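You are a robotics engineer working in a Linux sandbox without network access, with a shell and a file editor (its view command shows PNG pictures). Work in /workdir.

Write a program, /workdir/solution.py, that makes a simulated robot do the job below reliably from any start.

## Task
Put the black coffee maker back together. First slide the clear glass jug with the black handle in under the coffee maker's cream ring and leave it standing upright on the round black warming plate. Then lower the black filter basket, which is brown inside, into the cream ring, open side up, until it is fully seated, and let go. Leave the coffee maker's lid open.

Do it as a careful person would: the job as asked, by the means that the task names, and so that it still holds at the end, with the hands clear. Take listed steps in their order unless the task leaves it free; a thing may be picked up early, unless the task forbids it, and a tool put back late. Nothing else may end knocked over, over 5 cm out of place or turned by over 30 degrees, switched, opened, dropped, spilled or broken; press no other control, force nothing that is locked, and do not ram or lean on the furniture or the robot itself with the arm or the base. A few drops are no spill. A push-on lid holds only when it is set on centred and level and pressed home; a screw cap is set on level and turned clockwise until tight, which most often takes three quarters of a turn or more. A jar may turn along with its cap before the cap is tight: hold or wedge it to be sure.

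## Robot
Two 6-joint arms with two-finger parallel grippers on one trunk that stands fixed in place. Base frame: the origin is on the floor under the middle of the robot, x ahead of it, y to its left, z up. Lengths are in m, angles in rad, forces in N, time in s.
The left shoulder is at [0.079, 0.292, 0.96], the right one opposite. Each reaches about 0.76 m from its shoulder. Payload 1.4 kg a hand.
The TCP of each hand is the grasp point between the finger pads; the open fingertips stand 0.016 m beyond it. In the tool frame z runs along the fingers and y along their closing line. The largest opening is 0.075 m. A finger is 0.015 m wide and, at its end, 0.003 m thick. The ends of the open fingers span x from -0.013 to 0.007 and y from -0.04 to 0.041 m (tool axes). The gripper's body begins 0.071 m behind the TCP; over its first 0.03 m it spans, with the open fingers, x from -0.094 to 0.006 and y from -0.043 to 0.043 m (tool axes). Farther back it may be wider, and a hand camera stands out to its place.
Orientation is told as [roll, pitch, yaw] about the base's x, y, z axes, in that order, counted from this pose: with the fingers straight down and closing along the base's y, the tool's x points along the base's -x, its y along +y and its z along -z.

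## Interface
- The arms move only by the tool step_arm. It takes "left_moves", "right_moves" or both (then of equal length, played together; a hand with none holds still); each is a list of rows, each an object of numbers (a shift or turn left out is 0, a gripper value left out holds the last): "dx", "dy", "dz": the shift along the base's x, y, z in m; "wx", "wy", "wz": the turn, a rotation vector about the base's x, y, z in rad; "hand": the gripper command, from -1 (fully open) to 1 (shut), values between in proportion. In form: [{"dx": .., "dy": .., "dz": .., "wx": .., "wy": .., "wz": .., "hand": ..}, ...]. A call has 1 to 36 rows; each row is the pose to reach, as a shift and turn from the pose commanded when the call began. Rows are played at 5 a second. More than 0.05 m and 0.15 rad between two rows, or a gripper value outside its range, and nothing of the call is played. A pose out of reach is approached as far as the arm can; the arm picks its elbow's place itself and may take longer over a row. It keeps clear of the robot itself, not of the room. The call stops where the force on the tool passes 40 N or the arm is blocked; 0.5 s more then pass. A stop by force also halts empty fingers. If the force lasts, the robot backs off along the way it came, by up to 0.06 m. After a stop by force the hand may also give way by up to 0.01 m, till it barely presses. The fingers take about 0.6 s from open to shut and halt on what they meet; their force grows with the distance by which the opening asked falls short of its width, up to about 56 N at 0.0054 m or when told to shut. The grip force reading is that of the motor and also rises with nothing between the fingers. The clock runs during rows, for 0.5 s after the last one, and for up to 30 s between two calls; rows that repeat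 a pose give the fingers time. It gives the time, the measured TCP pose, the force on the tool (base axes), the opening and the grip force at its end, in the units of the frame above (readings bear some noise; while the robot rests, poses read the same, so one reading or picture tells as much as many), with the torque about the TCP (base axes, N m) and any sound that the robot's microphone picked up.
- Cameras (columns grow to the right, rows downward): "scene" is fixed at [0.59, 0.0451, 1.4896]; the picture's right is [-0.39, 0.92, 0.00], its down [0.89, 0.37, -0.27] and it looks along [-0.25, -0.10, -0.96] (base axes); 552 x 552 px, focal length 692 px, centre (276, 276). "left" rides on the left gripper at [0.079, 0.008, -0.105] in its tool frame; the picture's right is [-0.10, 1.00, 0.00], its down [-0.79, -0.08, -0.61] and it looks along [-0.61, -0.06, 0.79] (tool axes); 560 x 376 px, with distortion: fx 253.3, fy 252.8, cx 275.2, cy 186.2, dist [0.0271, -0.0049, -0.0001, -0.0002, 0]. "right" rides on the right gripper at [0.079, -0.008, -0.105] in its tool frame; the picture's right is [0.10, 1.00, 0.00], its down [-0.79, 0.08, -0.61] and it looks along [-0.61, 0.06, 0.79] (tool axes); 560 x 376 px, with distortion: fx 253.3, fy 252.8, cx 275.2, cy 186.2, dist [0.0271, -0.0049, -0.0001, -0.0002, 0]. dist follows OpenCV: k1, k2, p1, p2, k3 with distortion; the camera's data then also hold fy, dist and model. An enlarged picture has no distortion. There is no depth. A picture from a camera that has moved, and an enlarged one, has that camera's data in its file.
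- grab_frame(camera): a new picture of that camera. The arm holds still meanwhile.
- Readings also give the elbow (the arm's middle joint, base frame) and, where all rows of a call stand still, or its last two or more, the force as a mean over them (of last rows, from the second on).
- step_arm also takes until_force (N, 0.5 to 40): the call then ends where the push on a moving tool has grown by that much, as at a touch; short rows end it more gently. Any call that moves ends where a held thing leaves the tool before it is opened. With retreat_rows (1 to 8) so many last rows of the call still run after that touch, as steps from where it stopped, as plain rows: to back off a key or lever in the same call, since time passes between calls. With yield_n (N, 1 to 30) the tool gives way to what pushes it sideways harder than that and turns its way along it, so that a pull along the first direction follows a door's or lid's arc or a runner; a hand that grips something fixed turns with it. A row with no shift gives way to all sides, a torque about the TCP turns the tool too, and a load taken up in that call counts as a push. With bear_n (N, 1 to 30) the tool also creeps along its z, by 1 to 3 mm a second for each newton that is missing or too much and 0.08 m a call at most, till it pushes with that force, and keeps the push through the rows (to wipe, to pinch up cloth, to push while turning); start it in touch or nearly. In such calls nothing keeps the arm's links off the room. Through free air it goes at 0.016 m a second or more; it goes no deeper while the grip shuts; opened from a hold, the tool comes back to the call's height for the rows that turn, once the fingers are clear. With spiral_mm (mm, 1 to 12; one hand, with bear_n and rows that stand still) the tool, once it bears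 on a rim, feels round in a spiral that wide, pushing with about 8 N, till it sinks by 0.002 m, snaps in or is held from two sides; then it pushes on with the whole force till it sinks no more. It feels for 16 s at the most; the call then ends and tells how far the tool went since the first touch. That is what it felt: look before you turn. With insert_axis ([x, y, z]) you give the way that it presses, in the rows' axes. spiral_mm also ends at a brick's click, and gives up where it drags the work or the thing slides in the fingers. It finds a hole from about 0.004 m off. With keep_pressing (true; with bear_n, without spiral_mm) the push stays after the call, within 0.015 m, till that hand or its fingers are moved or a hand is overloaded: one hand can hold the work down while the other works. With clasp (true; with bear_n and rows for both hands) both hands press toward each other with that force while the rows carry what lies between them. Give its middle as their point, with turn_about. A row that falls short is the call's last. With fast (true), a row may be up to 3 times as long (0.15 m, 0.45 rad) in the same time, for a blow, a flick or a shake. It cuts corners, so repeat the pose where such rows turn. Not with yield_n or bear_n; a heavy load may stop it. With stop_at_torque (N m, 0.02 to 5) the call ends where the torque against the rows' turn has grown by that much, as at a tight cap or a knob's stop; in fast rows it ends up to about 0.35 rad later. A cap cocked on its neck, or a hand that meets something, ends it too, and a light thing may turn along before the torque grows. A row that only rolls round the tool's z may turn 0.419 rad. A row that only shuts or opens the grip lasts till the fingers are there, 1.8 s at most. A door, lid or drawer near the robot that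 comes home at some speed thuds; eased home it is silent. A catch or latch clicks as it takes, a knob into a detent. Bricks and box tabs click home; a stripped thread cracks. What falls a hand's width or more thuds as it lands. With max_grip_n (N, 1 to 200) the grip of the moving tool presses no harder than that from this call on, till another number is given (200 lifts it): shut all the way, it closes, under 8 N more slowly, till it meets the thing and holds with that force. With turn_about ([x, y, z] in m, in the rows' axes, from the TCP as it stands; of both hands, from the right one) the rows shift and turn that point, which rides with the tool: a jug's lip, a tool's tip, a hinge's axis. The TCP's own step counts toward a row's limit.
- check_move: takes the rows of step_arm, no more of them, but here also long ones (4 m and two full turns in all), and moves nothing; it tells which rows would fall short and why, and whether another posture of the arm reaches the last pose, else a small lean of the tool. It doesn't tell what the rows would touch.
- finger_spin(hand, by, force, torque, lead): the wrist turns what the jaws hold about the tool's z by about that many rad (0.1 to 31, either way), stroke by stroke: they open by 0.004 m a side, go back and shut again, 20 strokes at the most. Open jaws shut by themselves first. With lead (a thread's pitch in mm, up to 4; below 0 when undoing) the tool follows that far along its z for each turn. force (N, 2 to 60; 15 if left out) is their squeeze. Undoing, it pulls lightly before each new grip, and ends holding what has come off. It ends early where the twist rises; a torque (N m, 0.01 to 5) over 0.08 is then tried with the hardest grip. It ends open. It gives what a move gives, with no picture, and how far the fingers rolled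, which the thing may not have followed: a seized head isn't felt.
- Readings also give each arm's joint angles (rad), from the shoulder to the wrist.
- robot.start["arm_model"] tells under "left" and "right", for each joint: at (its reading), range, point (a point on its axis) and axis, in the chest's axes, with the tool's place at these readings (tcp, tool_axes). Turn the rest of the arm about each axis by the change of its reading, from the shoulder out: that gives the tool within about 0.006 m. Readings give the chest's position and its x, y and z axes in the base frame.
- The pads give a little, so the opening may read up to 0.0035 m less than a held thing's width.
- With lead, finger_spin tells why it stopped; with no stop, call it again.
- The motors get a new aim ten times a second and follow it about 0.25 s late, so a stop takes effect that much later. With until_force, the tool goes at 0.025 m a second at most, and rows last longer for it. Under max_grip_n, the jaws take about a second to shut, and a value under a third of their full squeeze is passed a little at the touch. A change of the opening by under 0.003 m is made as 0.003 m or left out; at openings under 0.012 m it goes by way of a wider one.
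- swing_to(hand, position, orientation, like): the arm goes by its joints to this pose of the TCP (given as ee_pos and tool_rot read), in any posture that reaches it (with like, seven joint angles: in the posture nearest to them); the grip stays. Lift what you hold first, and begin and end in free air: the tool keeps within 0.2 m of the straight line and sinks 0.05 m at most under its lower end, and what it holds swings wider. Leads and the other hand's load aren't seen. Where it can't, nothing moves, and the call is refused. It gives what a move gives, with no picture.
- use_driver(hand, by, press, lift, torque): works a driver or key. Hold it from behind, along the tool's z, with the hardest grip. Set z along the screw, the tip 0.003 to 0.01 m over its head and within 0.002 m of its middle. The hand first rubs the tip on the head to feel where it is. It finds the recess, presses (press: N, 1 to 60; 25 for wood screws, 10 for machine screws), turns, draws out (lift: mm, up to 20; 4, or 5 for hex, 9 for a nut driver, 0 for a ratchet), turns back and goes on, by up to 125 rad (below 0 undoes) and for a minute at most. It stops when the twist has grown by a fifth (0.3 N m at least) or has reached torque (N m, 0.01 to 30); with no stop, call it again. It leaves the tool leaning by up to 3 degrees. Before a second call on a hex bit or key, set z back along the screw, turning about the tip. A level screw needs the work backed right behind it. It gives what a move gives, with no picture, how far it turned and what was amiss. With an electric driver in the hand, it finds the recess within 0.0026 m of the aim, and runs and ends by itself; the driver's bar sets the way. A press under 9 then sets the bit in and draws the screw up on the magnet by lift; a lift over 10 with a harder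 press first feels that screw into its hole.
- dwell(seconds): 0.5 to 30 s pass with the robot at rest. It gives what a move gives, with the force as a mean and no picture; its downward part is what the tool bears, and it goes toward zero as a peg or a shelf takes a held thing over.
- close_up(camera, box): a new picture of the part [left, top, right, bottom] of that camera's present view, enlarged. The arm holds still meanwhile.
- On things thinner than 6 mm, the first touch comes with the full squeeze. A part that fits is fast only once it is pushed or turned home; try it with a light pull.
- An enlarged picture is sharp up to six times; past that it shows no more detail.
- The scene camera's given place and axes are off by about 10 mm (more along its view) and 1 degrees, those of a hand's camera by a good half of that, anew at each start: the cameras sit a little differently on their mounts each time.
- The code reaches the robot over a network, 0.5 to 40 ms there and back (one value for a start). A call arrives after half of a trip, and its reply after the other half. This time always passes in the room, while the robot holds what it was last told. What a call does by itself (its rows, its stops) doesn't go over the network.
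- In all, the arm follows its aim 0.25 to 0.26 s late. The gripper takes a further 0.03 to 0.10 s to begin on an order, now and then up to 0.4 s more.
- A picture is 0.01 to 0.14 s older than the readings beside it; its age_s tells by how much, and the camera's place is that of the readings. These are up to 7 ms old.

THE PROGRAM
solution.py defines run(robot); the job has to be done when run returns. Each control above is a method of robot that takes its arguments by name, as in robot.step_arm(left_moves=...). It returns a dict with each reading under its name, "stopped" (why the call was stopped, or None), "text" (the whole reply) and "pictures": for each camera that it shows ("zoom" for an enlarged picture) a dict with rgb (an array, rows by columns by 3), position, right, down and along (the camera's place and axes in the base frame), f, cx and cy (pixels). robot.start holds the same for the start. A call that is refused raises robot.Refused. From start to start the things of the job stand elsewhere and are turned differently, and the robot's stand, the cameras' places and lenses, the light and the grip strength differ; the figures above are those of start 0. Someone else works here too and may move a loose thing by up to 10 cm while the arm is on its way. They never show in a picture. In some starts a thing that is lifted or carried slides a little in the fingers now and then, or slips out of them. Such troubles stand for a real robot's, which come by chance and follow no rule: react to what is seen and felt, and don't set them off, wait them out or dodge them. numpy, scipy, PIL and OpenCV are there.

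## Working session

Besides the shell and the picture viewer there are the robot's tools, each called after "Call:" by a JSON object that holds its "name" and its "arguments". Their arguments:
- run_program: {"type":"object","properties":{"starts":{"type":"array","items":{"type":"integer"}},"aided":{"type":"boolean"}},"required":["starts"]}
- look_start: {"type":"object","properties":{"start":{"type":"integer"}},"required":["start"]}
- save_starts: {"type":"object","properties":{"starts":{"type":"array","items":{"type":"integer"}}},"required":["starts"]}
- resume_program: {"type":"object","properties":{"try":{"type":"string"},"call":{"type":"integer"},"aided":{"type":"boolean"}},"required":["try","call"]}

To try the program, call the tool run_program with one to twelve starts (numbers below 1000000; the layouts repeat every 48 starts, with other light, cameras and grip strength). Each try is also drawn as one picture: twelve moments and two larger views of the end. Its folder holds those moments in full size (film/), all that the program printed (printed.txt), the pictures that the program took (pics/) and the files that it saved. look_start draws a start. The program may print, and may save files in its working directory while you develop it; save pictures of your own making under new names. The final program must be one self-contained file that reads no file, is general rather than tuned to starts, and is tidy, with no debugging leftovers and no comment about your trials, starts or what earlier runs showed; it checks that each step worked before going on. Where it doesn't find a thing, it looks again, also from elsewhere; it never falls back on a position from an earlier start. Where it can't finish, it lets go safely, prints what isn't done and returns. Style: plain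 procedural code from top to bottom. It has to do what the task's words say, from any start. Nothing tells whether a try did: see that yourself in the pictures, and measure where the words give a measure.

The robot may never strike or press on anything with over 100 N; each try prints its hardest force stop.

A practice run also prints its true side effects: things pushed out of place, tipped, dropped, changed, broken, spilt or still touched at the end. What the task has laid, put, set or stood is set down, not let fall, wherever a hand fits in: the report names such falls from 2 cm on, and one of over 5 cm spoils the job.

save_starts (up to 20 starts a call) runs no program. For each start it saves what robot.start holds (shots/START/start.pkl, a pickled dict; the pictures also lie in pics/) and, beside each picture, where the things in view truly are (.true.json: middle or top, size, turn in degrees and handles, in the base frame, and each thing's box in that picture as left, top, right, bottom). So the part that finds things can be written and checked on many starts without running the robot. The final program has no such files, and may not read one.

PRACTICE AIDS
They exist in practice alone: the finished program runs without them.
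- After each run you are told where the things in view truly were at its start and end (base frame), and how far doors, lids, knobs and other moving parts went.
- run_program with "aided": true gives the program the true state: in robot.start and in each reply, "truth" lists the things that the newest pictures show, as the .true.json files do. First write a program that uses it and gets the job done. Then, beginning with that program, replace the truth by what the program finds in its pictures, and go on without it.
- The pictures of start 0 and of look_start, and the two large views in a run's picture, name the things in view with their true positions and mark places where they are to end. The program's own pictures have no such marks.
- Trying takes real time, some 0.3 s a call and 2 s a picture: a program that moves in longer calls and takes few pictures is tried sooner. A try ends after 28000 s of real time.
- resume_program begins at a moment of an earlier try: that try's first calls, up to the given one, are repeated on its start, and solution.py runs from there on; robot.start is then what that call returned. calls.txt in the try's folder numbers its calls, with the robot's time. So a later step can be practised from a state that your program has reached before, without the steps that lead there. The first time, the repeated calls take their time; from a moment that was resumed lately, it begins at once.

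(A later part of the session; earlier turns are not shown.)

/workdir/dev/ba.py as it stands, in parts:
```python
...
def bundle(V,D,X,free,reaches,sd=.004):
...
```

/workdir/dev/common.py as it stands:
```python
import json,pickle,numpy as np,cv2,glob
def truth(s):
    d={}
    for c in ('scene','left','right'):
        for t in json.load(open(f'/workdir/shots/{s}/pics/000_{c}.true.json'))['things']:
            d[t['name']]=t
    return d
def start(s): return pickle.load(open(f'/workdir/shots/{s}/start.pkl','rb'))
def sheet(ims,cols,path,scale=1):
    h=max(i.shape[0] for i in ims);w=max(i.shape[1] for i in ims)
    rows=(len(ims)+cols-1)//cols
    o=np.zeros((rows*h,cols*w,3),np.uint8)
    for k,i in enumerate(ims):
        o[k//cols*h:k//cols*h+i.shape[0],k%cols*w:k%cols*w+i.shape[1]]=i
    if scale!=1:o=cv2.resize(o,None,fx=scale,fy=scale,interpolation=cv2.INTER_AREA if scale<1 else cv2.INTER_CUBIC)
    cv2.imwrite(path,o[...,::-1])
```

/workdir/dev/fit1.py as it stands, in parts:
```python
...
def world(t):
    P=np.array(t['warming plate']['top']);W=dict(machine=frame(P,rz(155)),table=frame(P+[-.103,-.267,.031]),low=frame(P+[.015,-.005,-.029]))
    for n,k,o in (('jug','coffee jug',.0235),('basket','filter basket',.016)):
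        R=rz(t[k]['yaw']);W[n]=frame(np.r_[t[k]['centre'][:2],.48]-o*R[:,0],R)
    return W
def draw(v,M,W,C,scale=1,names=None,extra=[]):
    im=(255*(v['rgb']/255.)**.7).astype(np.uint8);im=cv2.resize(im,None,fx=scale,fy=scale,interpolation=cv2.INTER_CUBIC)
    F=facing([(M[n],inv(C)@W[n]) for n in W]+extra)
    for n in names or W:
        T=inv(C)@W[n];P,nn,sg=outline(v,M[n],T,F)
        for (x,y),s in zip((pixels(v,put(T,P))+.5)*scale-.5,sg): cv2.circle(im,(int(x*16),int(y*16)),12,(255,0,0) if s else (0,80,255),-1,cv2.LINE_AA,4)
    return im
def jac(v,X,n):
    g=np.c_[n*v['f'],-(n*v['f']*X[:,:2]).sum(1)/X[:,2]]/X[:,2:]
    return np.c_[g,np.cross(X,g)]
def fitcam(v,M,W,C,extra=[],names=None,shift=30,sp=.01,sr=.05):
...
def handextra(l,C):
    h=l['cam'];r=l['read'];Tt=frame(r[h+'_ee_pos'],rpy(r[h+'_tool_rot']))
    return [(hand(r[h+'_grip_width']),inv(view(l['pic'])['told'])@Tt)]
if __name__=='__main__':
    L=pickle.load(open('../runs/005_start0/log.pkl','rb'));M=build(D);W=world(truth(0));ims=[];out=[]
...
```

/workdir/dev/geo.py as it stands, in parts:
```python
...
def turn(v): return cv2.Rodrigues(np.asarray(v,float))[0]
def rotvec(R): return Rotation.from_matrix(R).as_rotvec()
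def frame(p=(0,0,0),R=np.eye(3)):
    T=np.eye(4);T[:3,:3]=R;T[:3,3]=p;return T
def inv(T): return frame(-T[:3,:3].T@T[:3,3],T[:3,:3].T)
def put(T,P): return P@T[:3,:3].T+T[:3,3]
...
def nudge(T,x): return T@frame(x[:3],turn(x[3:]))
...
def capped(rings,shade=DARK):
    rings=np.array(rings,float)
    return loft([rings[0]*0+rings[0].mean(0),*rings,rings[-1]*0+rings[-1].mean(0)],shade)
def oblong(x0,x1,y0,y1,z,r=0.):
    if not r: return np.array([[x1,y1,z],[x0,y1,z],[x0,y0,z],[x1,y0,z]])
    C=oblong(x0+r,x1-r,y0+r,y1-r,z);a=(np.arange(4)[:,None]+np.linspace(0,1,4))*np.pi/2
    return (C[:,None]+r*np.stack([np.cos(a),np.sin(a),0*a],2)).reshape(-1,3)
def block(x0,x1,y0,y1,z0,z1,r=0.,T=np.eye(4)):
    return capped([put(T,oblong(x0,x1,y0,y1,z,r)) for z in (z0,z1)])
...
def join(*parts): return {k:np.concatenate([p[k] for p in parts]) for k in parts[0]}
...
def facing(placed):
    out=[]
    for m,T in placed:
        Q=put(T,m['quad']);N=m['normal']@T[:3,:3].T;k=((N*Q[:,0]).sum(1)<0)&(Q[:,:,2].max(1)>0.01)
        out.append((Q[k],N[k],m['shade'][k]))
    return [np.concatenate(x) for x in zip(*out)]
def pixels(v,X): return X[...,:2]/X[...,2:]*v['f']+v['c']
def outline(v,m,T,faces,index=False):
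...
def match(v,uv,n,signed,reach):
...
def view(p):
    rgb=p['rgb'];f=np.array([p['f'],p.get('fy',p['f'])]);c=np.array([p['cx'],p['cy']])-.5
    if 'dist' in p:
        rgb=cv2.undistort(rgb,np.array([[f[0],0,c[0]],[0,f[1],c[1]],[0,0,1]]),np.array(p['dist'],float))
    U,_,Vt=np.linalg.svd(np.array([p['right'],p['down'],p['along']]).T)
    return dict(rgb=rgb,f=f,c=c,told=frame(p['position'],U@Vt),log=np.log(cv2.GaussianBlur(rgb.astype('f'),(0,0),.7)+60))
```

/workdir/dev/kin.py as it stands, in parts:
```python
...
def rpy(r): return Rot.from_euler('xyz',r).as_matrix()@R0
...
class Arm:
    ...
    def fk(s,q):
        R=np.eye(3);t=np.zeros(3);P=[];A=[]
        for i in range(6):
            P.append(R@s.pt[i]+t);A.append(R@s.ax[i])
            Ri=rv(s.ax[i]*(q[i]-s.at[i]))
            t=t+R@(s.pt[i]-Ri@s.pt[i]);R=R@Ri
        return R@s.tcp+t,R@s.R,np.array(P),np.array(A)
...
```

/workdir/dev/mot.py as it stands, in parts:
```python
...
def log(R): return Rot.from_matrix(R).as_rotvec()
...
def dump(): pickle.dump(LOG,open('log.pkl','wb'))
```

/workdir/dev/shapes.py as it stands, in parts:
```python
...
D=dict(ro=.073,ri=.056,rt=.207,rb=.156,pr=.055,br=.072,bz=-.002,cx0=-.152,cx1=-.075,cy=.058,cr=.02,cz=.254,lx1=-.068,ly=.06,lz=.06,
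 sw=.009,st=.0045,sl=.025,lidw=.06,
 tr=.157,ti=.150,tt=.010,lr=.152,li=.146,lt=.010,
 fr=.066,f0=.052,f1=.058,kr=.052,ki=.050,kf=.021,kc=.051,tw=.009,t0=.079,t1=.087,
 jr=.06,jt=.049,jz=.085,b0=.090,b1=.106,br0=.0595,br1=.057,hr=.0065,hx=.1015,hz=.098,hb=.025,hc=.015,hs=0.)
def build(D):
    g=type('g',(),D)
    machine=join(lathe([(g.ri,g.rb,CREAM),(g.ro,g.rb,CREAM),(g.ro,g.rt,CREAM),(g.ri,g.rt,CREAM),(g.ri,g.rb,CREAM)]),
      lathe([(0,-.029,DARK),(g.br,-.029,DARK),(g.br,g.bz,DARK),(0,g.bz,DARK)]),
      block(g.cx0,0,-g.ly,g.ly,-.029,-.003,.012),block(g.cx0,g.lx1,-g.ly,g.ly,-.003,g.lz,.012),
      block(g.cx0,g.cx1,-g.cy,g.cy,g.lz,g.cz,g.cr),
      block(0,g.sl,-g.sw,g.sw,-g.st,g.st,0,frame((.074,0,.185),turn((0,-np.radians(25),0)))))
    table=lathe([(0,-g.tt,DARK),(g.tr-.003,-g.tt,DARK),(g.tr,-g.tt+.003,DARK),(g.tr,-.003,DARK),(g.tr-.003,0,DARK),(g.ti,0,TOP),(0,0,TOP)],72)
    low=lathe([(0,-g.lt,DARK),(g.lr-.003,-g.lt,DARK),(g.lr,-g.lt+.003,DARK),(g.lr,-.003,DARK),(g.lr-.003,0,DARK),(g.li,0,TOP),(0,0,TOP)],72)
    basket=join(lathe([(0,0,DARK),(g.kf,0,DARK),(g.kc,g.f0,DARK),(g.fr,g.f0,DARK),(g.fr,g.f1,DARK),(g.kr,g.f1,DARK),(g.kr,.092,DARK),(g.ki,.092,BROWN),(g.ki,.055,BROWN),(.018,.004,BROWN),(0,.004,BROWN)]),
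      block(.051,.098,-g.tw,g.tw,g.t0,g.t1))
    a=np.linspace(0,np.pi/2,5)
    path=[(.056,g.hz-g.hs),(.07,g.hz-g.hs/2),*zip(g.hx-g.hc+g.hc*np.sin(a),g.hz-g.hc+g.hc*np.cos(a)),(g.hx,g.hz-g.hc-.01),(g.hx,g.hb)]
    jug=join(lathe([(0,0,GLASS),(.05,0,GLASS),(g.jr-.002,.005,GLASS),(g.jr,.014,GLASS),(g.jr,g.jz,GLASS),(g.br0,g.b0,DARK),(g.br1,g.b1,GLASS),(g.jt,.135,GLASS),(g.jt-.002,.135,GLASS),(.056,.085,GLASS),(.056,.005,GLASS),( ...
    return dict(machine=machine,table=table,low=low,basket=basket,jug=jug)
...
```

View /workdir/view/a.png

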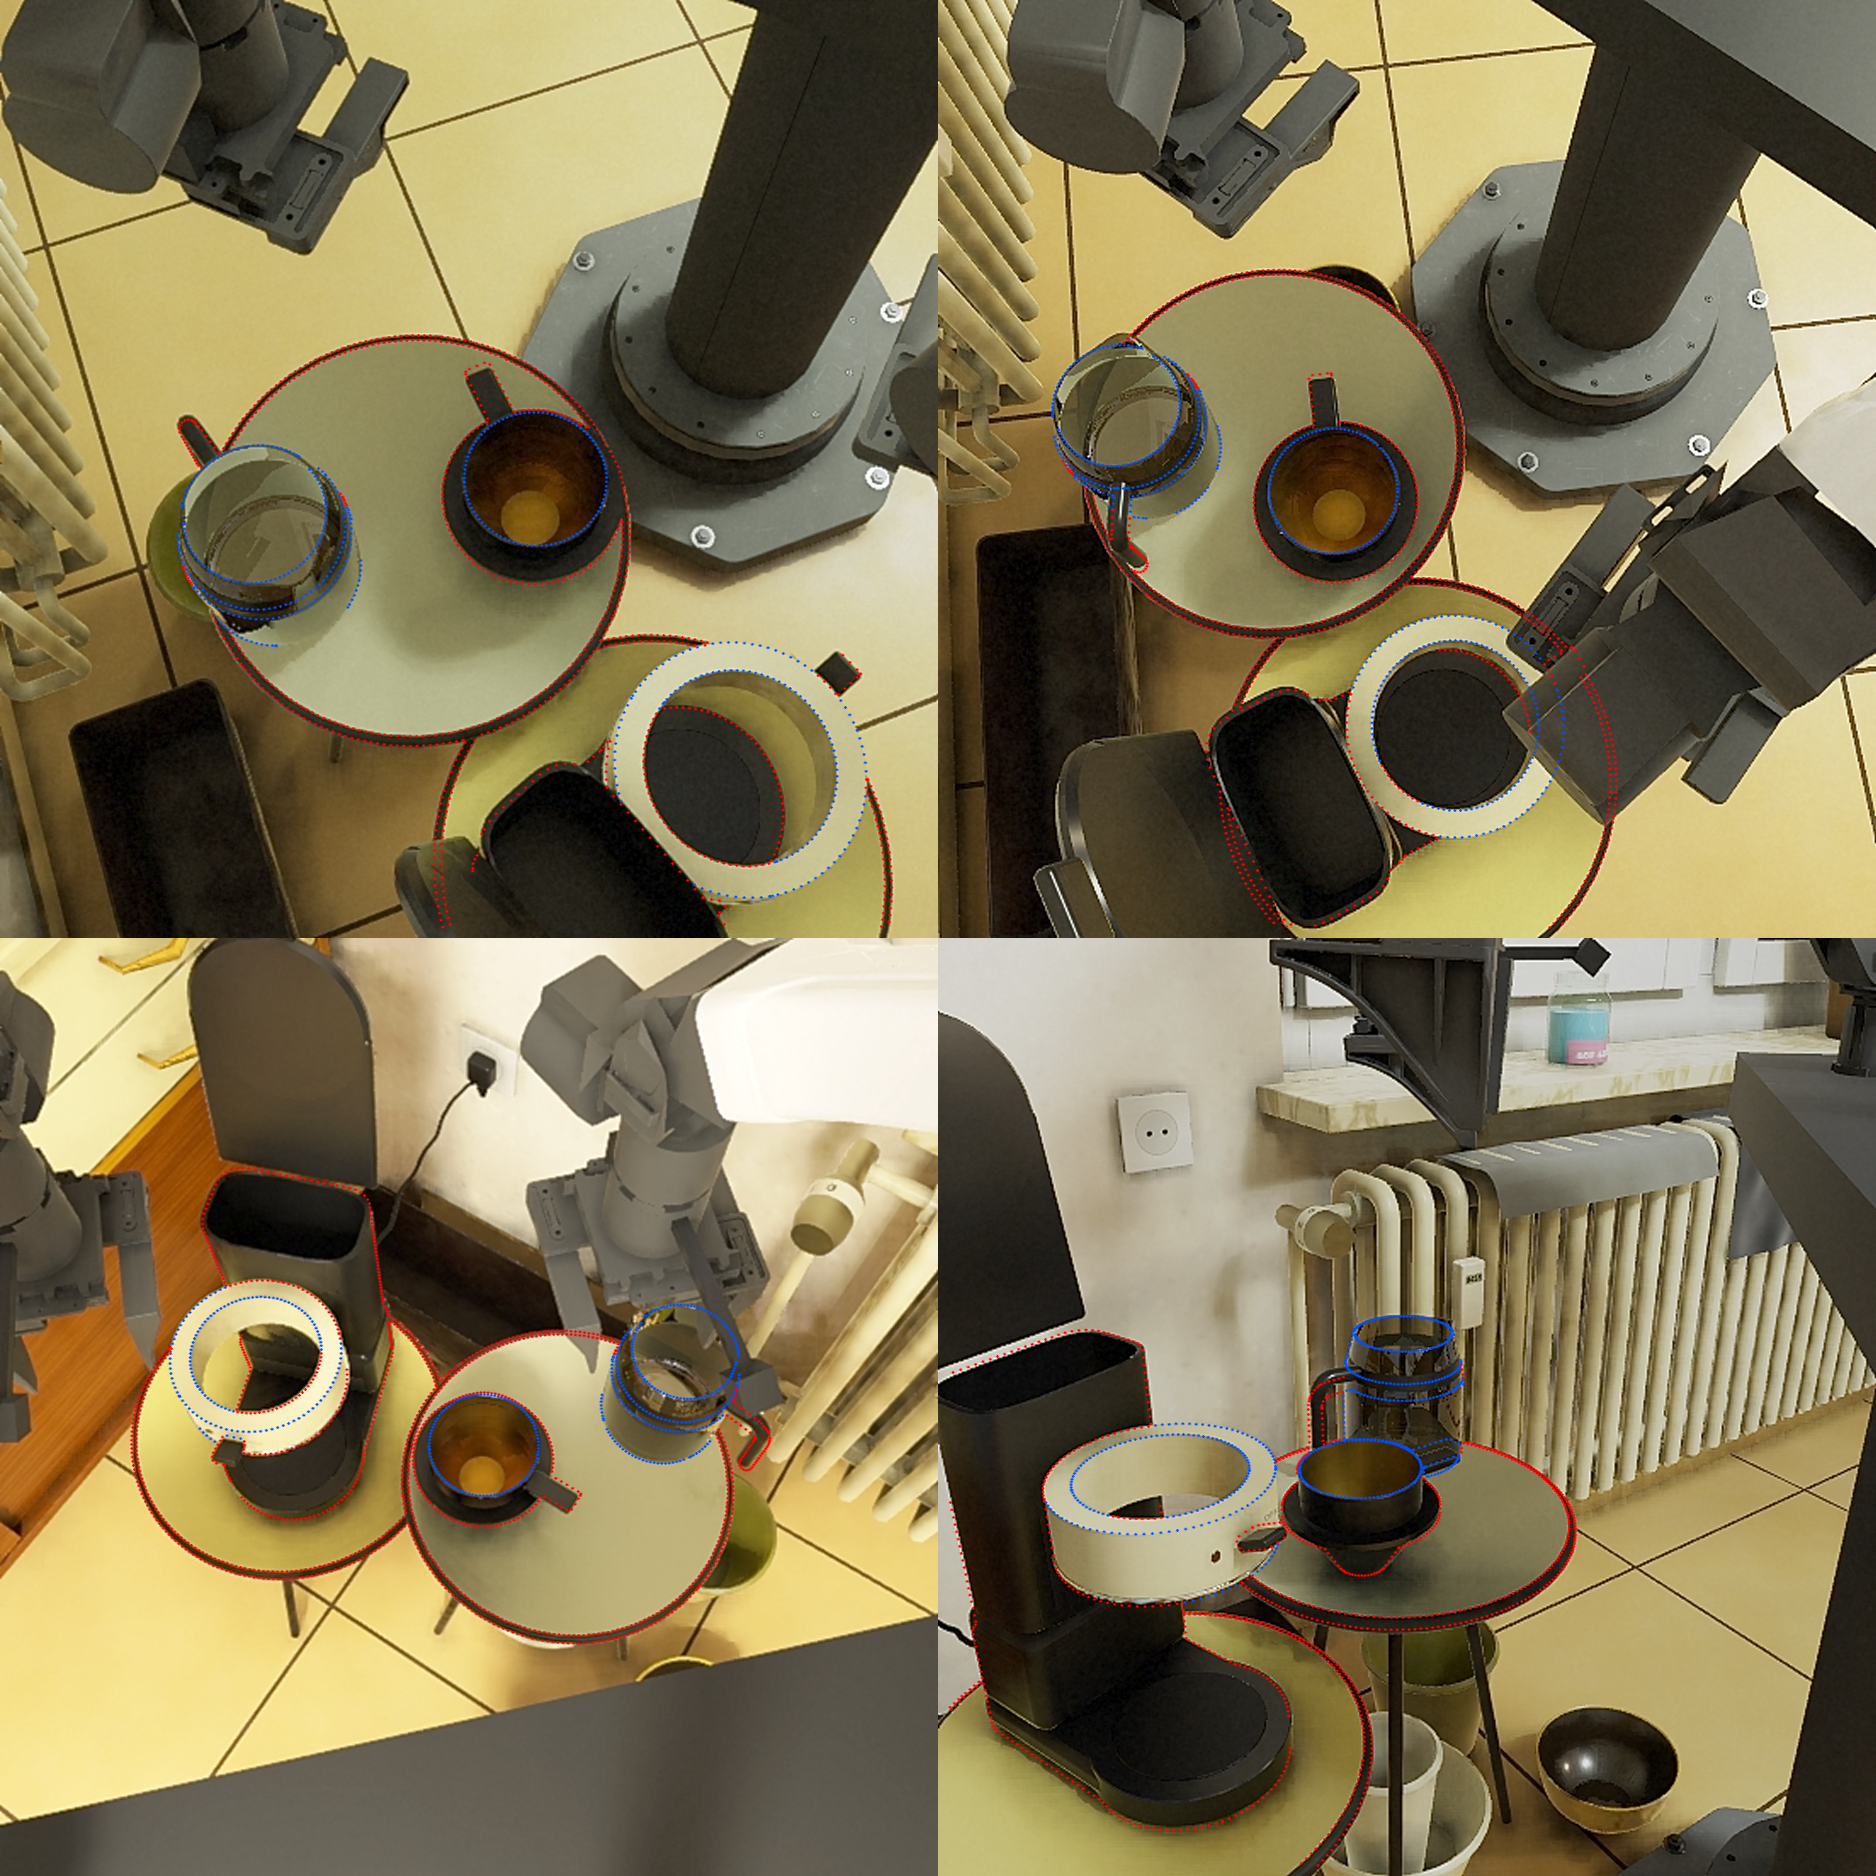

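```bash
cd /workdir/dev; python3 - <<'E'
s=open('shapes.py').read()
s=s.replace("block(.051,.098,","block(.051,g.tl,").replace("D=dict(","D=dict(tl=.098,lidx=.006,lidt=.012,lidl=.225,lid0=.004,")
s=s.replace("      block(0,g.sl,","      capped([put(frame((-.152,0,.261),turn((0,-np.radians(10),0))),np.array([[x,y,z] for y,z in [(g.lidw,g.lid0),*zip(g.lidw*np.cos(np.linspace(0,np.pi,13)),g.lidl-g.lidw+g.lidw*np.sin(np.linspace(0,np.pi,13))),(-g.lidw,g.lid0)]])) for x in (g.lidx-g.lidt,g.lidx)]),\n      block(0,g.sl,")
open('shapes.py','w').write(s)
E
cat > ba2.py <<'E'
from ba import *
D1,X=pickle.load(open('dims1.pkl','rb'));D.update(D1);D['lidw']=.07;M=build(D);V=[]
def Wx(W): return {n:W[n]@frame(X[n]) if n in X else W[n] for n in W}
for s in (4,6,12,15,21,34,23,28,31,32,2,8,14,3,1,5,9,11,19):
    v=view(start(s)['pictures']['scene']);W=world(truth(s))
    C,q=fitcam(v,M,Wx(W),v['told'],sr=.015,sp=.01)
    V.append(dict(v=v,C=C,W0=W,extra=[],sp=.01,sr=.017))
    if s in (2,5,9):
        for f in sorted(glob.glob(f'../runs/004_start{s}/pics/*zoom.png')):
            p=json.load(open(f[:-3]+'json'));p['rgb']=cv2.imread(f)[...,::-1]
            V.append(dict(v=view(p),C=C,W0=W,extra=[],sp=.01,sr=.017))
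n0=len(V)
L=pickle.load(open('../runs/005_start0/log.pkl','rb'));W=world(truth(0))
for l in L:
    v=view(l['pic']);ex=handextra(l,None)
    if not l['zoom']:C,q=fitcam(v,M,Wx(W),v['told'],ex)
    V.append(dict(v=v,C=C,W0=W,extra=ex,sp=.01,sr=.05,l=l))
free=[k for k in D if k not in('pr',)]
Wof=bundle(V,D,X,free,[6,4,4,3,3,2,2,2],sd=.003)
print({k:round(float(x),4) for k,x in D.items()},X)
pickle.dump((D,X),open('dims2.pkl','wb'))
for o in V[n0:]:
    if not o['l']['zoom']:
        C=o['C'];v=o['v'];print(o['l']['cam'],np.round((C[:3,3]-v['told'][:3,3])*1e3,1),np.round(np.degrees(rotvec(C[:3,:3]@v['told'][:3,:3].T)),1))
pickle.dump([(o['l'],o['C']) for o in V[n0:] if not o['l']['zoom']],open('cams0.pkl','wb'))
M=build(D);sheet([draw(o['v'],M,Wof(o),o['C'],1.15,extra=o['extra']) for o in [V[i] for i in (11,20,26,27,28,n0+7,n0+19,n0+35,n0+37)]],3,'../view/a.png')
E
time python3 ba2.py
```

```text
6 0.647
4 0.811
4 0.822
3 0.845
3 0.846
2 0.871
2 0.868
2 0.868
{'tl': 0.0965, 'lidx': 0.0019, 'lidt': 0.0085, 'lidl': 0.222, 'lid0': 0.002, 'ro': 0.0736, 'ri': 0.0555, 'rt': 0.2095, 'rb': 0.1603, 'pr': 0.055, 'br': 0.0735, 'bz': -0.0018, 'cx0': -0.15, 'cx1': -0.0739, 'cy': 0.0716, 'cr': 0.0274, 'cz': 0.2537, 'lx1': -0.0722, 'ly': 0.0706, 'lz': 0.0712, 'sw': 0.0098, 'st': 0.0026, 'sl': 0.0253, 'lidw': 0.0699, 'tr': 0.1653, 'ti': 0.1597, 'tt': 0.0122, 'lr': 0.1703, 'li': 0.1648, 'lt': 0.012, 'fr': 0.0652, 'f0': 0.0546, 'f1': 0.0605, 'kr': 0.0511, 'ki': 0.0511, 'kf': 0.0214, 'kc': 0.0579, 'tw': 0.0097, 't0': 0.072, 't1': 0.0786, 'jr': 0.0591, 'jt': 0.0493, 'jz': 0.0833, 'b0': 0.0856, 'b1': 0.0981, 'br0': 0.0593, 'br1': 0.0578, 'hr': 0.0069, 'hx': 0.0983, 'hz': 0.1076, 'hb': 0.0304, 'hc': 0.0136, 'hs': -0.0002} {'table': array([-0.00094069,  0.00019021,  0.        ]), 'low': array([0.02245595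, 0.00748135, 0.        ]), 'jug': array([-0.0004301 , -0.00012952,  0.        ]), 'basket': array([ 6.84237278e-04, -1.81251365e-05,  0.00000000e+00])}
left [-10.7 -10.8   3.1] [ 0.5 -2.9  3.1]
right [-2.  -0.6 -5.3] [-1.5 -1.6  2.3]
right [-3.5 -0.7 -7.2] [-1.1 -1.9  2.7]
right [-0.4 -1.1 -4.1] [-1.3 -2.   2.1]
right [-8.4  0.2 -6.1] [-1.1 -1.3  2.6]
right [ 0.9  1.7 -1. ] [-1.8 -2.7  1.4]
right [2.3 0.  0.4] [-2.2 -2.3  1. ]
right [ 3.6 -0.4  1.7] [-2.1 -2.1  0.6]
right [ 3.2 -0.4  1.8] [-2.1 -2.1  0.5]
right [ 2.9 -0.5  1.7] [-2.1 -2.1  0.5]
right [ 1.1 -1.3 -0.6] [-2.5 -1.5  1.8]
right [-2.5 -2.4 -4.2] [-1.7 -1.4  2.2]
left [-12.7 -10.7   3.3] [ 1.  -3.2  2.8]
left [-14.2  -9.    4.9] [ 0.5 -2.4  2.9]
left [-15.4   2.    7.3] [ 0.2 -0.5  2.8]
left [-16.7   1.4   5.5] [-0.3 -1.7  3.1]
left [ -5.9 -12.    1.5] [-1.2 -3.3  2.9]
left [-5.9 -9.6  0.7] [-2.3 -3.3  2.2]
left [-15.3  -4.4   3.2] [-1.6 -0.8  2.7]
left [-15.3   3.    2. ] [-0.4  1.2  1.6]
left [-14.7  -3.6   6. ] [-0.4 -1.4  3.2]
left [-9.2 -8.9  3.4] [ 0.7 -2.6  3.2]
real	0m53.515s
user	1m34.838s
sys	0m3.680s
```

View /workdir/view/a.png

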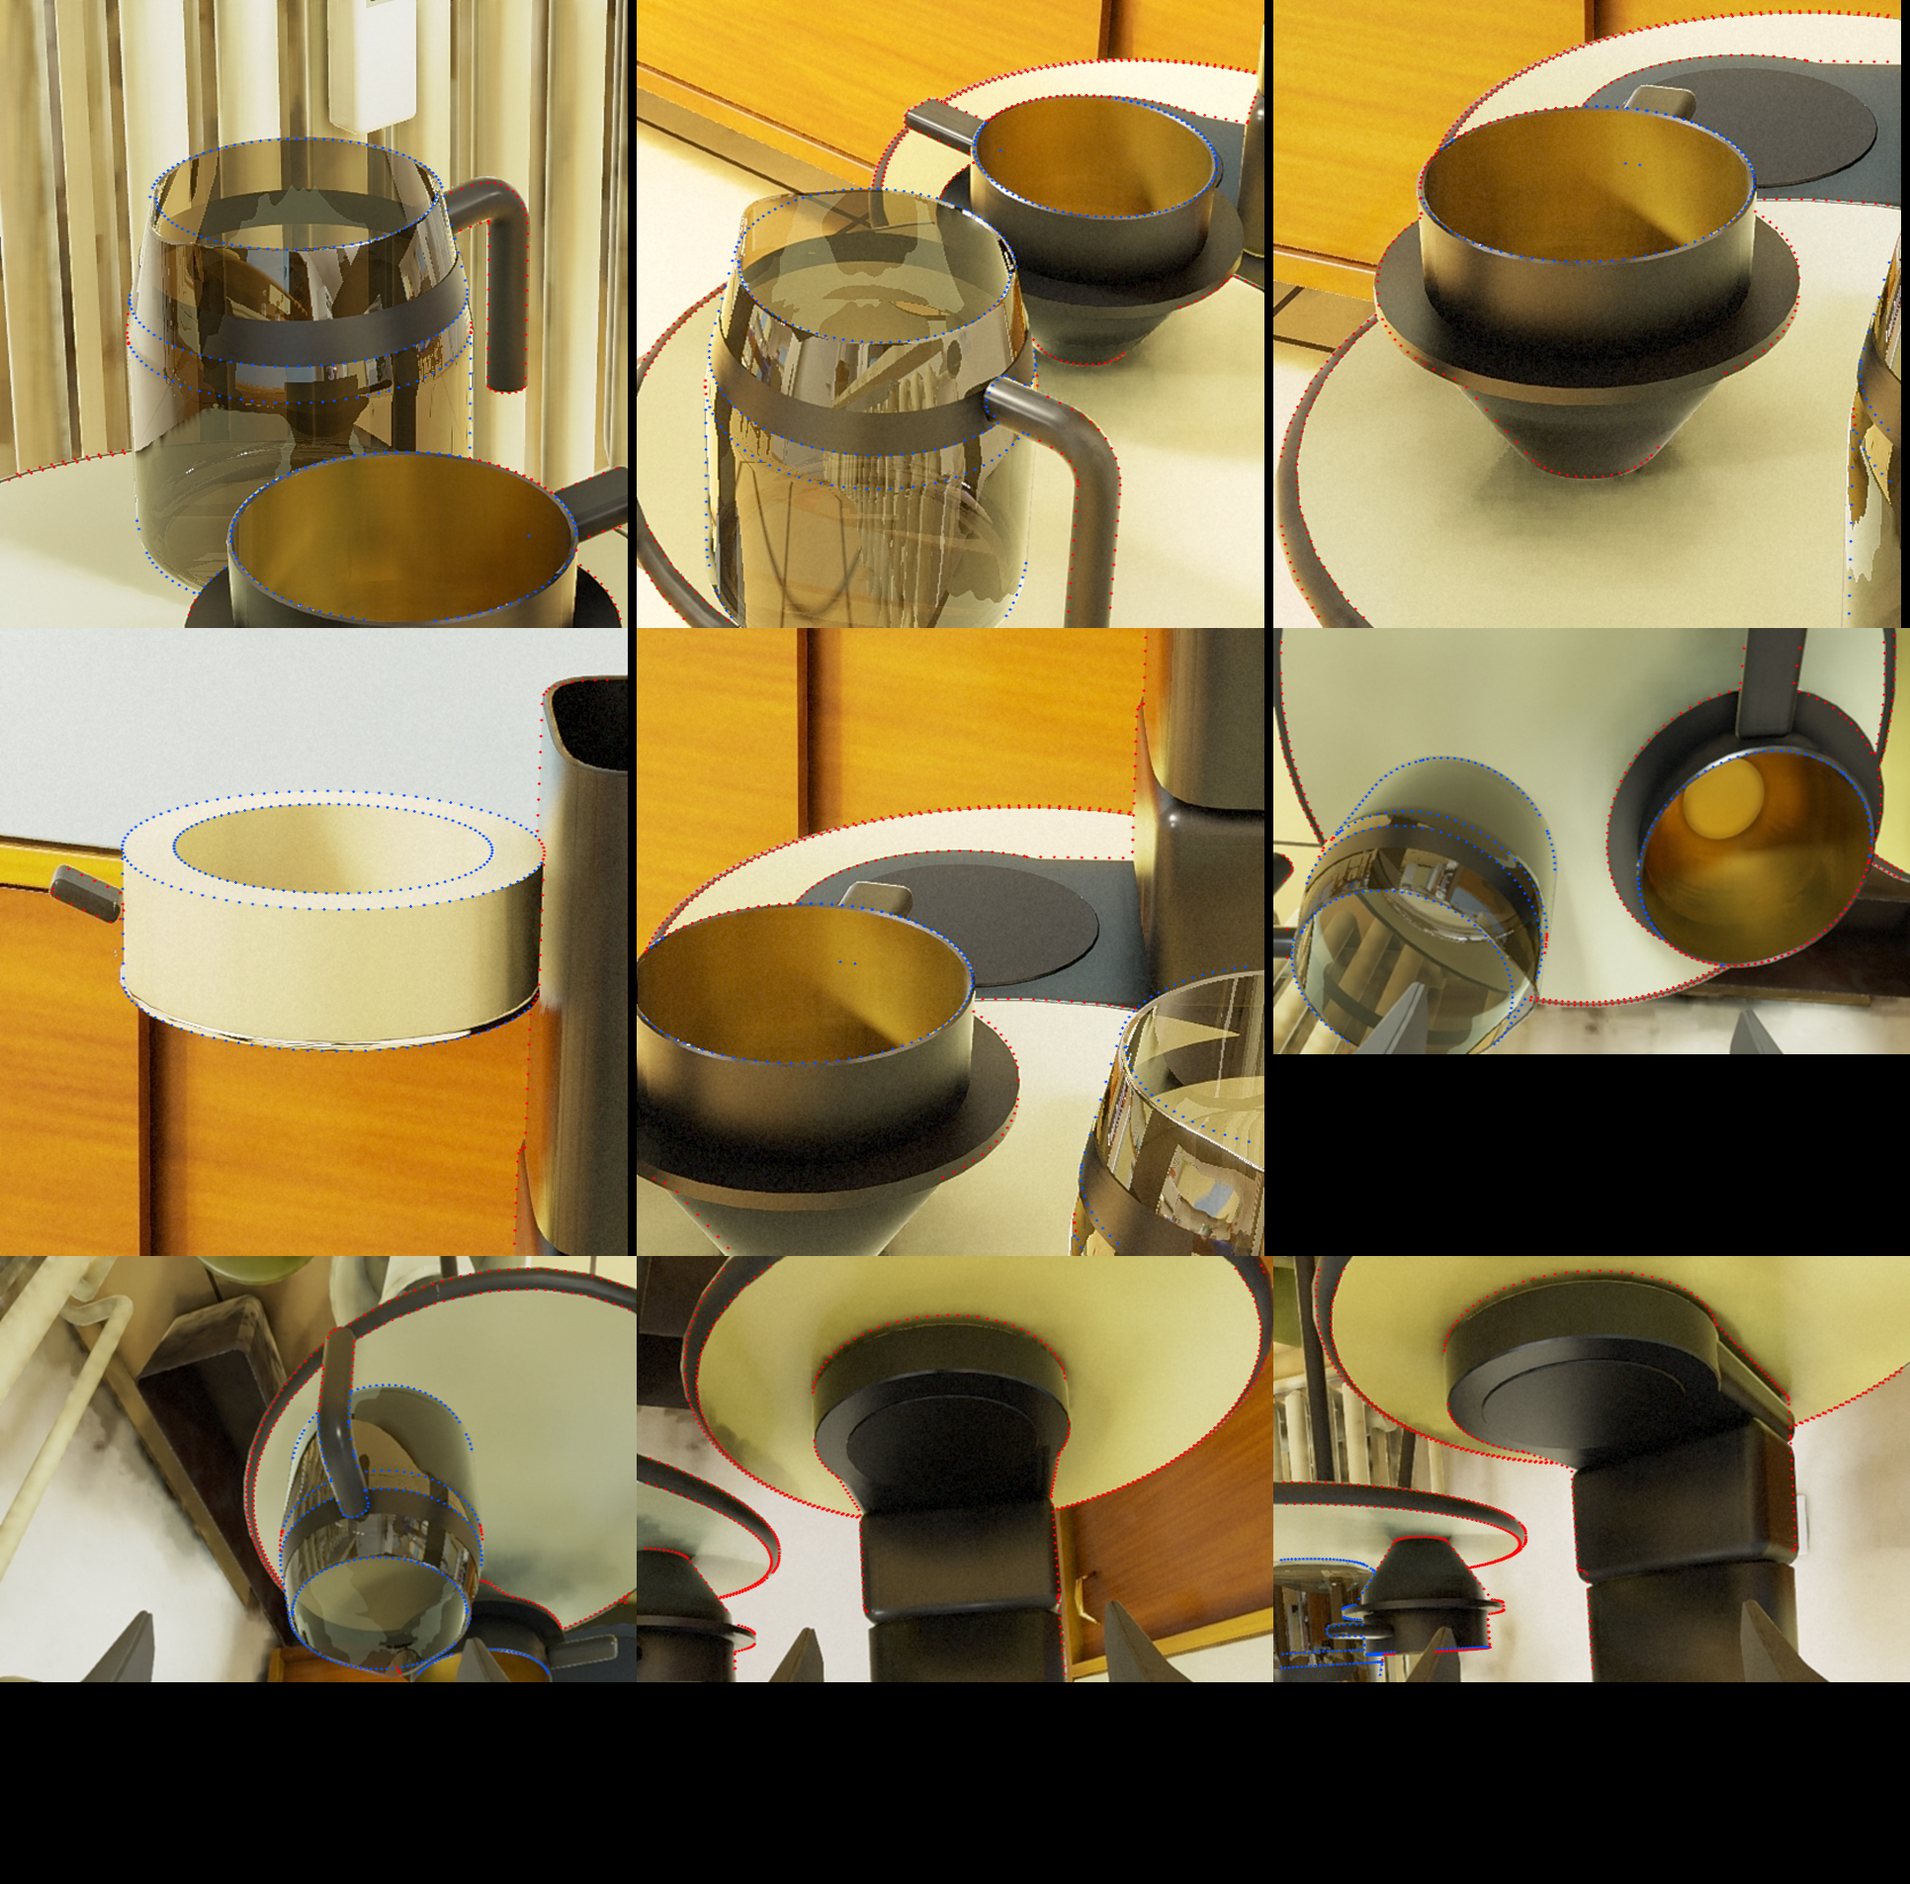

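```bash
cd /workdir/dev; sed -i "s/D\['lidw'\]=.07;/D.update(b0=.098,b1=.114,br0=.058,br1=.055,jz=.088,ki=.0495,kc=.053,st=.004);/; s/dims1.pkl/dims2.pkl/; s/open('dims2.pkl','wb')/open('dims3.pkl','wb')/; s/not in('pr',)/not in('pr','ki','st')/" ba2.py; python3 ba2.py | sed -n 9p; cat > err.py <<'E'
from common import *
from geo import *
from kin import Arm,J,rpy
from scipy.optimize import least_squares
np.set_printoptions(precision=1,suppress=True,linewidth=170)
LC=pickle.load(open('cams0.pkl','rb'));s0=start(0)
for h in ('left','right'):
    a=Arm(s0,h);O=[(l,C) for l,C in LC if l['cam']==h]
    def res(x,mode):
        o=[]
        for l,C in O:
            r=l['read'];q=np.array(r[h+'_joint angles'])[J];Tt=frame(r[h+'_ee_pos'],rpy(r[h+'_tool_rot']));told=view(l['pic'])['told'] if 'told' not in l else l['told'];l['told']=told
            p,R,P,A=a.fk(q);mnt=inv(frame(p,R))@told
            g=np.array([0,0,-1.]);ms=[(0.5*(P[1]+P[2]),1.),(0.5*(P[2]+P[3]),.8),(P[4],.5),(0.5*(P[5]+p),.7)]
            tau=np.array([sum(np.cross(c-P[i],g*m)@A[i] for k,(c,m) in enumerate(ms) if k+1>=i or (k==3)) for i in range(6)])
            if mode==0: T=nudge(frame(p,R),x[12:18]*[1,1,1,1,1,1])
            else:
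                p2,R2,_,_=a.fk(q+x[:6]+(x[18:24]*tau if mode>=2 else 0));T=frame(p2,R2)
                if mode==3:T=nudge(T,x[12:18])
            Cp=nudge(T@mnt,x[6:12]);d=inv(Cp)@C
            o.append(np.r_[d[:3,3]*1e3,np.degrees(rotvec(d[:3,:3]))*5])
        return np.array(o)
    sg=np.r_[[.03]*6,[.005]*3,[.01]*3,[.005]*3,[.04]*3,[.2]*6]
    for mode in (0,1,2,3):
        x=least_squares(lambda x:np.r_[res(x*sg,mode).ravel(),x],np.zeros(24)).x*sg
        r=res(x,mode);print(h,mode,'rms mm',r[:,:3].std(0),'deg*10',r[:,3:].std(0)*2,'dq',np.degrees(x[:6]),'mount',x[6:9]*1e3,np.degrees(x[9:12]),'tool',x[12:15]*1e3,np.degrees(x[15:18]),'flex',np.degrees(x[18:]))
E
python3 err.py
```

```text
{'tl': 0.0965, 'lidx': 0.0021, 'lidt': 0.0082, 'lidl': 0.2217, 'lid0': 0.0018, 'ro': 0.0735, 'ri': 0.0555, 'rt': 0.2093, 'rb': 0.1601, 'pr': 0.055, 'br': 0.0734, 'bz': -0.0016, 'cx0': -0.1498, 'cx1': -0.0737, 'cy': 0.0721, 'cr': 0.0291, 'cz': 0.2536, 'lx1': -0.0724, 'ly': 0.0705, 'lz': 0.0743, 'sw': 0.0088, 'st': 0.004, 'sl': 0.0247, 'lidw': 0.0697, 'tr': 0.1651, 'ti': 0.1596, 'tt': 0.0122, 'lr': 0.1701, 'li': 0.1647, 'lt': 0.0121, 'fr': 0.0652, 'f0': 0.0545, 'f1': 0.0606, 'kr': 0.0508, 'ki': 0.0495, 'kf': 0.0209, 'kc': 0.0592, 'tw': 0.0095, 't0': 0.0719, 't1': 0.0788, 'jr': 0.0587, 'jt': 0.0494, 'jz': 0.0879, 'b0': 0.0981, 'b1': 0.113, 'br0': 0.0578, 'br1': 0.0543, 'hr': 0.007, 'hx': 0.0981, 'hz': 0.1083, 'hb': 0.0305, 'hc': 0.0139, 'hs': 0.001} {'table': array([-0.00074223,  0.00039606,  0.        ]), 'low': array([0.02257554, 0.00739743, 0.        ]), 'jug': array([-7.18548847e-04,  6.86712625e-05,  0.00000000e+00]), 'basket': array([ 4.19209378e-04, -4.42425455e-05,  0.00000000e+00])}
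left 0 rms mm [2.  3.5 1.4] deg*10 [11.2  4.9  7.4] dq [0. 0. 0. 0. 0. 0.] mount [-3.3  1.2 -4.3] [-0.1  0.1 -0.2] tool [ 2.2 -2.6 -4.3] [-0.9 -1.7 -2.7] flex [0. 0. 0. 0. 0. 0.]
left 1 rms mm [1.4 1.5 0.7] deg*10 [2.  0.9 1.7] dq [ 0.5 -1.1  1.8 -2.   1.6  3.2] mount [-4.4 -2.2 -9. ] [-0.9 -0.1 -0.4] tool [0. 0. 0.] [0. 0. 0.] flex [0. 0. 0. 0. 0. 0.]
left 2 rms mm [1.4 1.3 0.6] deg*10 [1.7 1.  1.6] dq [ 0.5 -1.9  1.9 -2.   1.6  3.2] mount [-4.5 -3.2 -8.5] [-0.9 -0.1 -0.4] tool [ 0. -0.  0.] [ 0. -0.  0.] flex [ 0.   0.9 -0.7  3.7 -0.5  0.3]
left 3 rms mm [1.4 1.3 0.5] deg*10 [1.7 0.9 1.7] dq [ 0.5 -1.9  1.9 -2.   1.6  1.4] mount [-3.1 -0.5 -4.2] [-0.  -0.  -0.1] tool [ 3.2 -2.8 -3.1] [ 0.3 -0.8 -2. ] flex [-0.   0.9 -0.7  3.7  0.1  0.3]
right 0 rms mm [1.1 3.8 1.1] deg*10 [8.  5.4 3.9] dq [0. 0. 0. 0. 0. 0.] mount [-0.4 -0.4  1.1] [-0.1 -0.1 -0.1] tool [-0.8 -0.6  1.5] [ 1.5 -0.8 -2.4] flex [0. 0. 0. 0. 0. 0.]
right 1 rms mm [0.9 1.2 0.8] deg*10 [2.9 1.6 3.2] dq [ 0.8 -0.9  1.2 -1.5  1.9 -1.6] mount [ 0.7 -2.7  2.8] [ 0.4 -0.  -0.3] tool [0. 0. 0.] [0. 0. 0.] flex [0. 0. 0. 0. 0. 0.]
right 2 rms mm [1.  0.8 0.7] deg*10 [1.5 1.7 3.1] dq [ 0.8 -2.   0.9 -1.6  1.8 -1.6] mount [ 0.6 -3.3  2.8] [ 0.4 -0.1 -0.3] tool [ 0.  0. -0.] [0. 0. 0.] flex [-0.   1.3  0.5  7.8 -1.5 -1.3]
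right 3 rms mm [1.  0.8 0.7] deg*10 [1.5 1.7 3.1] dq [ 0.8 -2.   1.  -1.6  1.8 -0.6] mount [-0.2 -2.1  1.4] [ 0.1  0.  -0.1] tool [ 0.8 -0.3  2.4] [ 0.3  0.3 -1.1] flex [ 0.   1.3  0.5  7.8 -0.8 -1.3]
```

```bash
cd /workdir/dev; cat > fing.py <<'E'
from fit1 import *
Z=[-.058,-.047,-.035,-.022,-.010,.003,.0145,.016]
G={}
for i,(xb,yi,yo) in enumerate([(-.094,.002,.0215),(-.094,.002,.0205),(-.06,.0015,.016),(-.042,.001,.011),(-.03,.001,.007),(-.017,0,.005),(-.007,0,.003),(-.005,0,.0028)]):
    G.update({f'b{i}':xb,f'i{i}':yi,f'o{i}':yo,f'f{i}':.0065 if i<7 else .005,f'z{i}':Z[i]})
def gm(G,w=.075):
    return join(*[capped([oblong(G[f'b{i}'],G[f'f{i}'],*sorted((s*(w/2+G[f'i{i}']),s*(w/2+G[f'o{i}']))),G[f'z{i}']) for i in range(8)]) for s in (1,-1)])
blk=block(-.094,.009,-.062,.062,-.1,-.056)
def edges(v,m,T,index=False):
    return outline(v,m,T,facing([(m,T),(blk,T)]),index)
def coarse(v,m,T):
    P,n,sg=edges(v,m,T);X=put(T,P)
    L=cv2.GaussianBlur(v['log'].mean(2),(0,0),1.5);gy,gx=np.gradient(L);mg=np.hypot(gx,gy)+.02;gx/=mg;gy/=mg
    S=np.mgrid[-12:12.1:1,-12:12.1:1,-14:14.1:2].reshape(3,-1).T/1e3
    U=np.rint(pixels(v,X[None]+S[:,None])).astype(int);x=U[...,0].clip(0,559);y=U[...,1].clip(0,375)
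    sc=(gx[y,x]*n[:,0]+gy[y,x]*n[:,1]).mean(1);return frame(S[sc.argmax()])@T
if __name__=='__main__':
  V=[];m=gm(G)
  for h in ('left','right'):
    Ts=[]
    for s in range(36):
        st=start(s);v=view(st['pictures'][h]);Ts.append((v,inv(v['told'])@frame(st[h+'_ee_pos'],rpy(st[h+'_tool_rot']))))
    T0=frame(np.mean([T[:3,3] for _,T in Ts],0),Rotation.from_matrix([T[:3,:3] for _,T in Ts]).mean().as_matrix())
    print(h,inv(T0)[:3,3].round(4),rotvec(inv(T0)[:3,:3]).round(4))
    V+=[dict(v=v,T0=T0,T=coarse(v,m,T0)) for v,_ in Ts]
  free=[k for k in G if k not in('z7','i7','i6','f6','z0')];G0=dict(G)
  for reach in (8,6,4,4,3,3,2,2):
    m=gm(G);dM={}
    for k in free:
        for eps in (1e-7,-1e-7):
            m2=gm({**G,k:G[k]+eps})
            if len(m2['point'])==len(m['point']):break
        dM[k]=(m2['point']-m['point'])/eps
    ng=len(free);N=ng+6*len(V);Js=[];offs=[];wts=[]
    for i,o in enumerate(V):
        v,T=o['v'],o['T'];I,nn,sg=edges(v,m,T,True);X=put(T,m['point'][I]);off,wt=match(v,pixels(v,X),nn,sg,reach);j=jac(v,X,nn)
        J=np.zeros((len(I),N));J[:,ng+6*i:ng+6*i+6]=j;g=j[:,:3]@T[:3,:3]
        for a,k in enumerate(free):J[:,a]=(g*dM[k][I]).sum(1)
        Js.append(J);offs.append(off);wts.append(wt)
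    J=np.concatenate(Js);off=np.concatenate(offs);wt=np.concatenate(wts)
    s=np.r_[[.003 if k[0]=='b' else .001 for k in free],([.004]*3+[.01]*3)*len(V)]
    E_=[o['T']@inv(o['T0']) for o in V];x0=np.r_[[G[k]-G0[k] for k in free],np.concatenate([np.r_[e[:3,3],rotvec(e[:3,:3])] for e in E_])]
    dx=np.zeros(N)
    for k in range(5):
        ww=wt/(1+((off-J@dx)/(reach/3))**2)**2/2
        dx=np.linalg.solve(J.T@(J*ww[:,None])+np.diag(1/s**2),J.T@(ww*off)-x0/s**2)
    for a,k in enumerate(free):G[k]+=dx[a]
    for i,o in enumerate(V):d=dx[ng+6*i:ng+6*i+6];o['T']=frame(d[:3],turn(d[3:]))@o['T']
    print(reach,round((wt*(abs(off)<.7)).sum()/wt.sum(),3),len(off)/72)
  for i in range(8):print([round(float(G[k+str(i)]),4) for k in 'zbfio'])
  x=np.array([np.r_[e[:3,3]*1e3,np.degrees(rotvec(e[:3,:3]))] for e in [inv(o['T0']@inv(o['T']))for o in V]])
  print(x[:36].mean(0).round(1),x[36:].mean(0).round(1),x.std(0).round(1),abs(x).max(0).round(1),-x[0].round(1),-x[36].round(1))
  pickle.dump(G,open('fing.pkl','wb'));m=gm(G)
  sheet([draw(o['v'],dict(h=m),dict(h=o['T']),np.eye(4),1.7,extra=[(blk,o['T'])])[200:] for o in (V[0],V[7],V[39],V[42])],2,'../view/a.png')
E
time python3 fing.py
```

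```text
left [ 0.0792  0.0078 -0.105 ] [-0.4964 -0.5477  1.6017]
right [ 0.0791 -0.0077 -0.1044] [-0.5336 -0.484   1.4155]
8 0.266 60.861111111111114
6 0.635 58.416666666666664
4 0.711 62.236111111111114
4 0.717 63.361111111111114
3 0.761 63.111111111111114
3 0.757 63.59722222222222
2 0.822 63.833333333333336
2 0.798 63.736111111111114
[-0.058, -0.094, 0.0083, 0.002, 0.023]
[-0.0469, -0.094, 0.0067, 0.002, 0.0207]
[-0.035, -0.0599, 0.0064, 0.0016, 0.016]
[-0.0223, -0.0403, 0.0063, 0.0018, 0.0106]
[-0.0108, -0.0294, 0.006, 0.001, 0.0065]
[0.0027, -0.0172, 0.0062, 0.0002, 0.004]
[0.0134, -0.0069, 0.0065, 0.0, 0.0019]
[0.016, -0.0044, 0.004, 0.0, 0.003]
[ 0.8  1.1 -0.4 -0.1  0.  -0. ] [-0.6  0.8 -1.2 -0.  -0.1 -0. ] [4.  3.  3.5 0.1 0.2 0.2] [ 8.8  8.5 13.4  0.4  0.5  0.6] [-3.6 -0.  -6.1 -0.2 -0.2  0.1] [-0.3 -1.2  1.9  0.2  0.   0.1]
real	0m2.915s
user	0m4.197s
sys	0m0.327s
```

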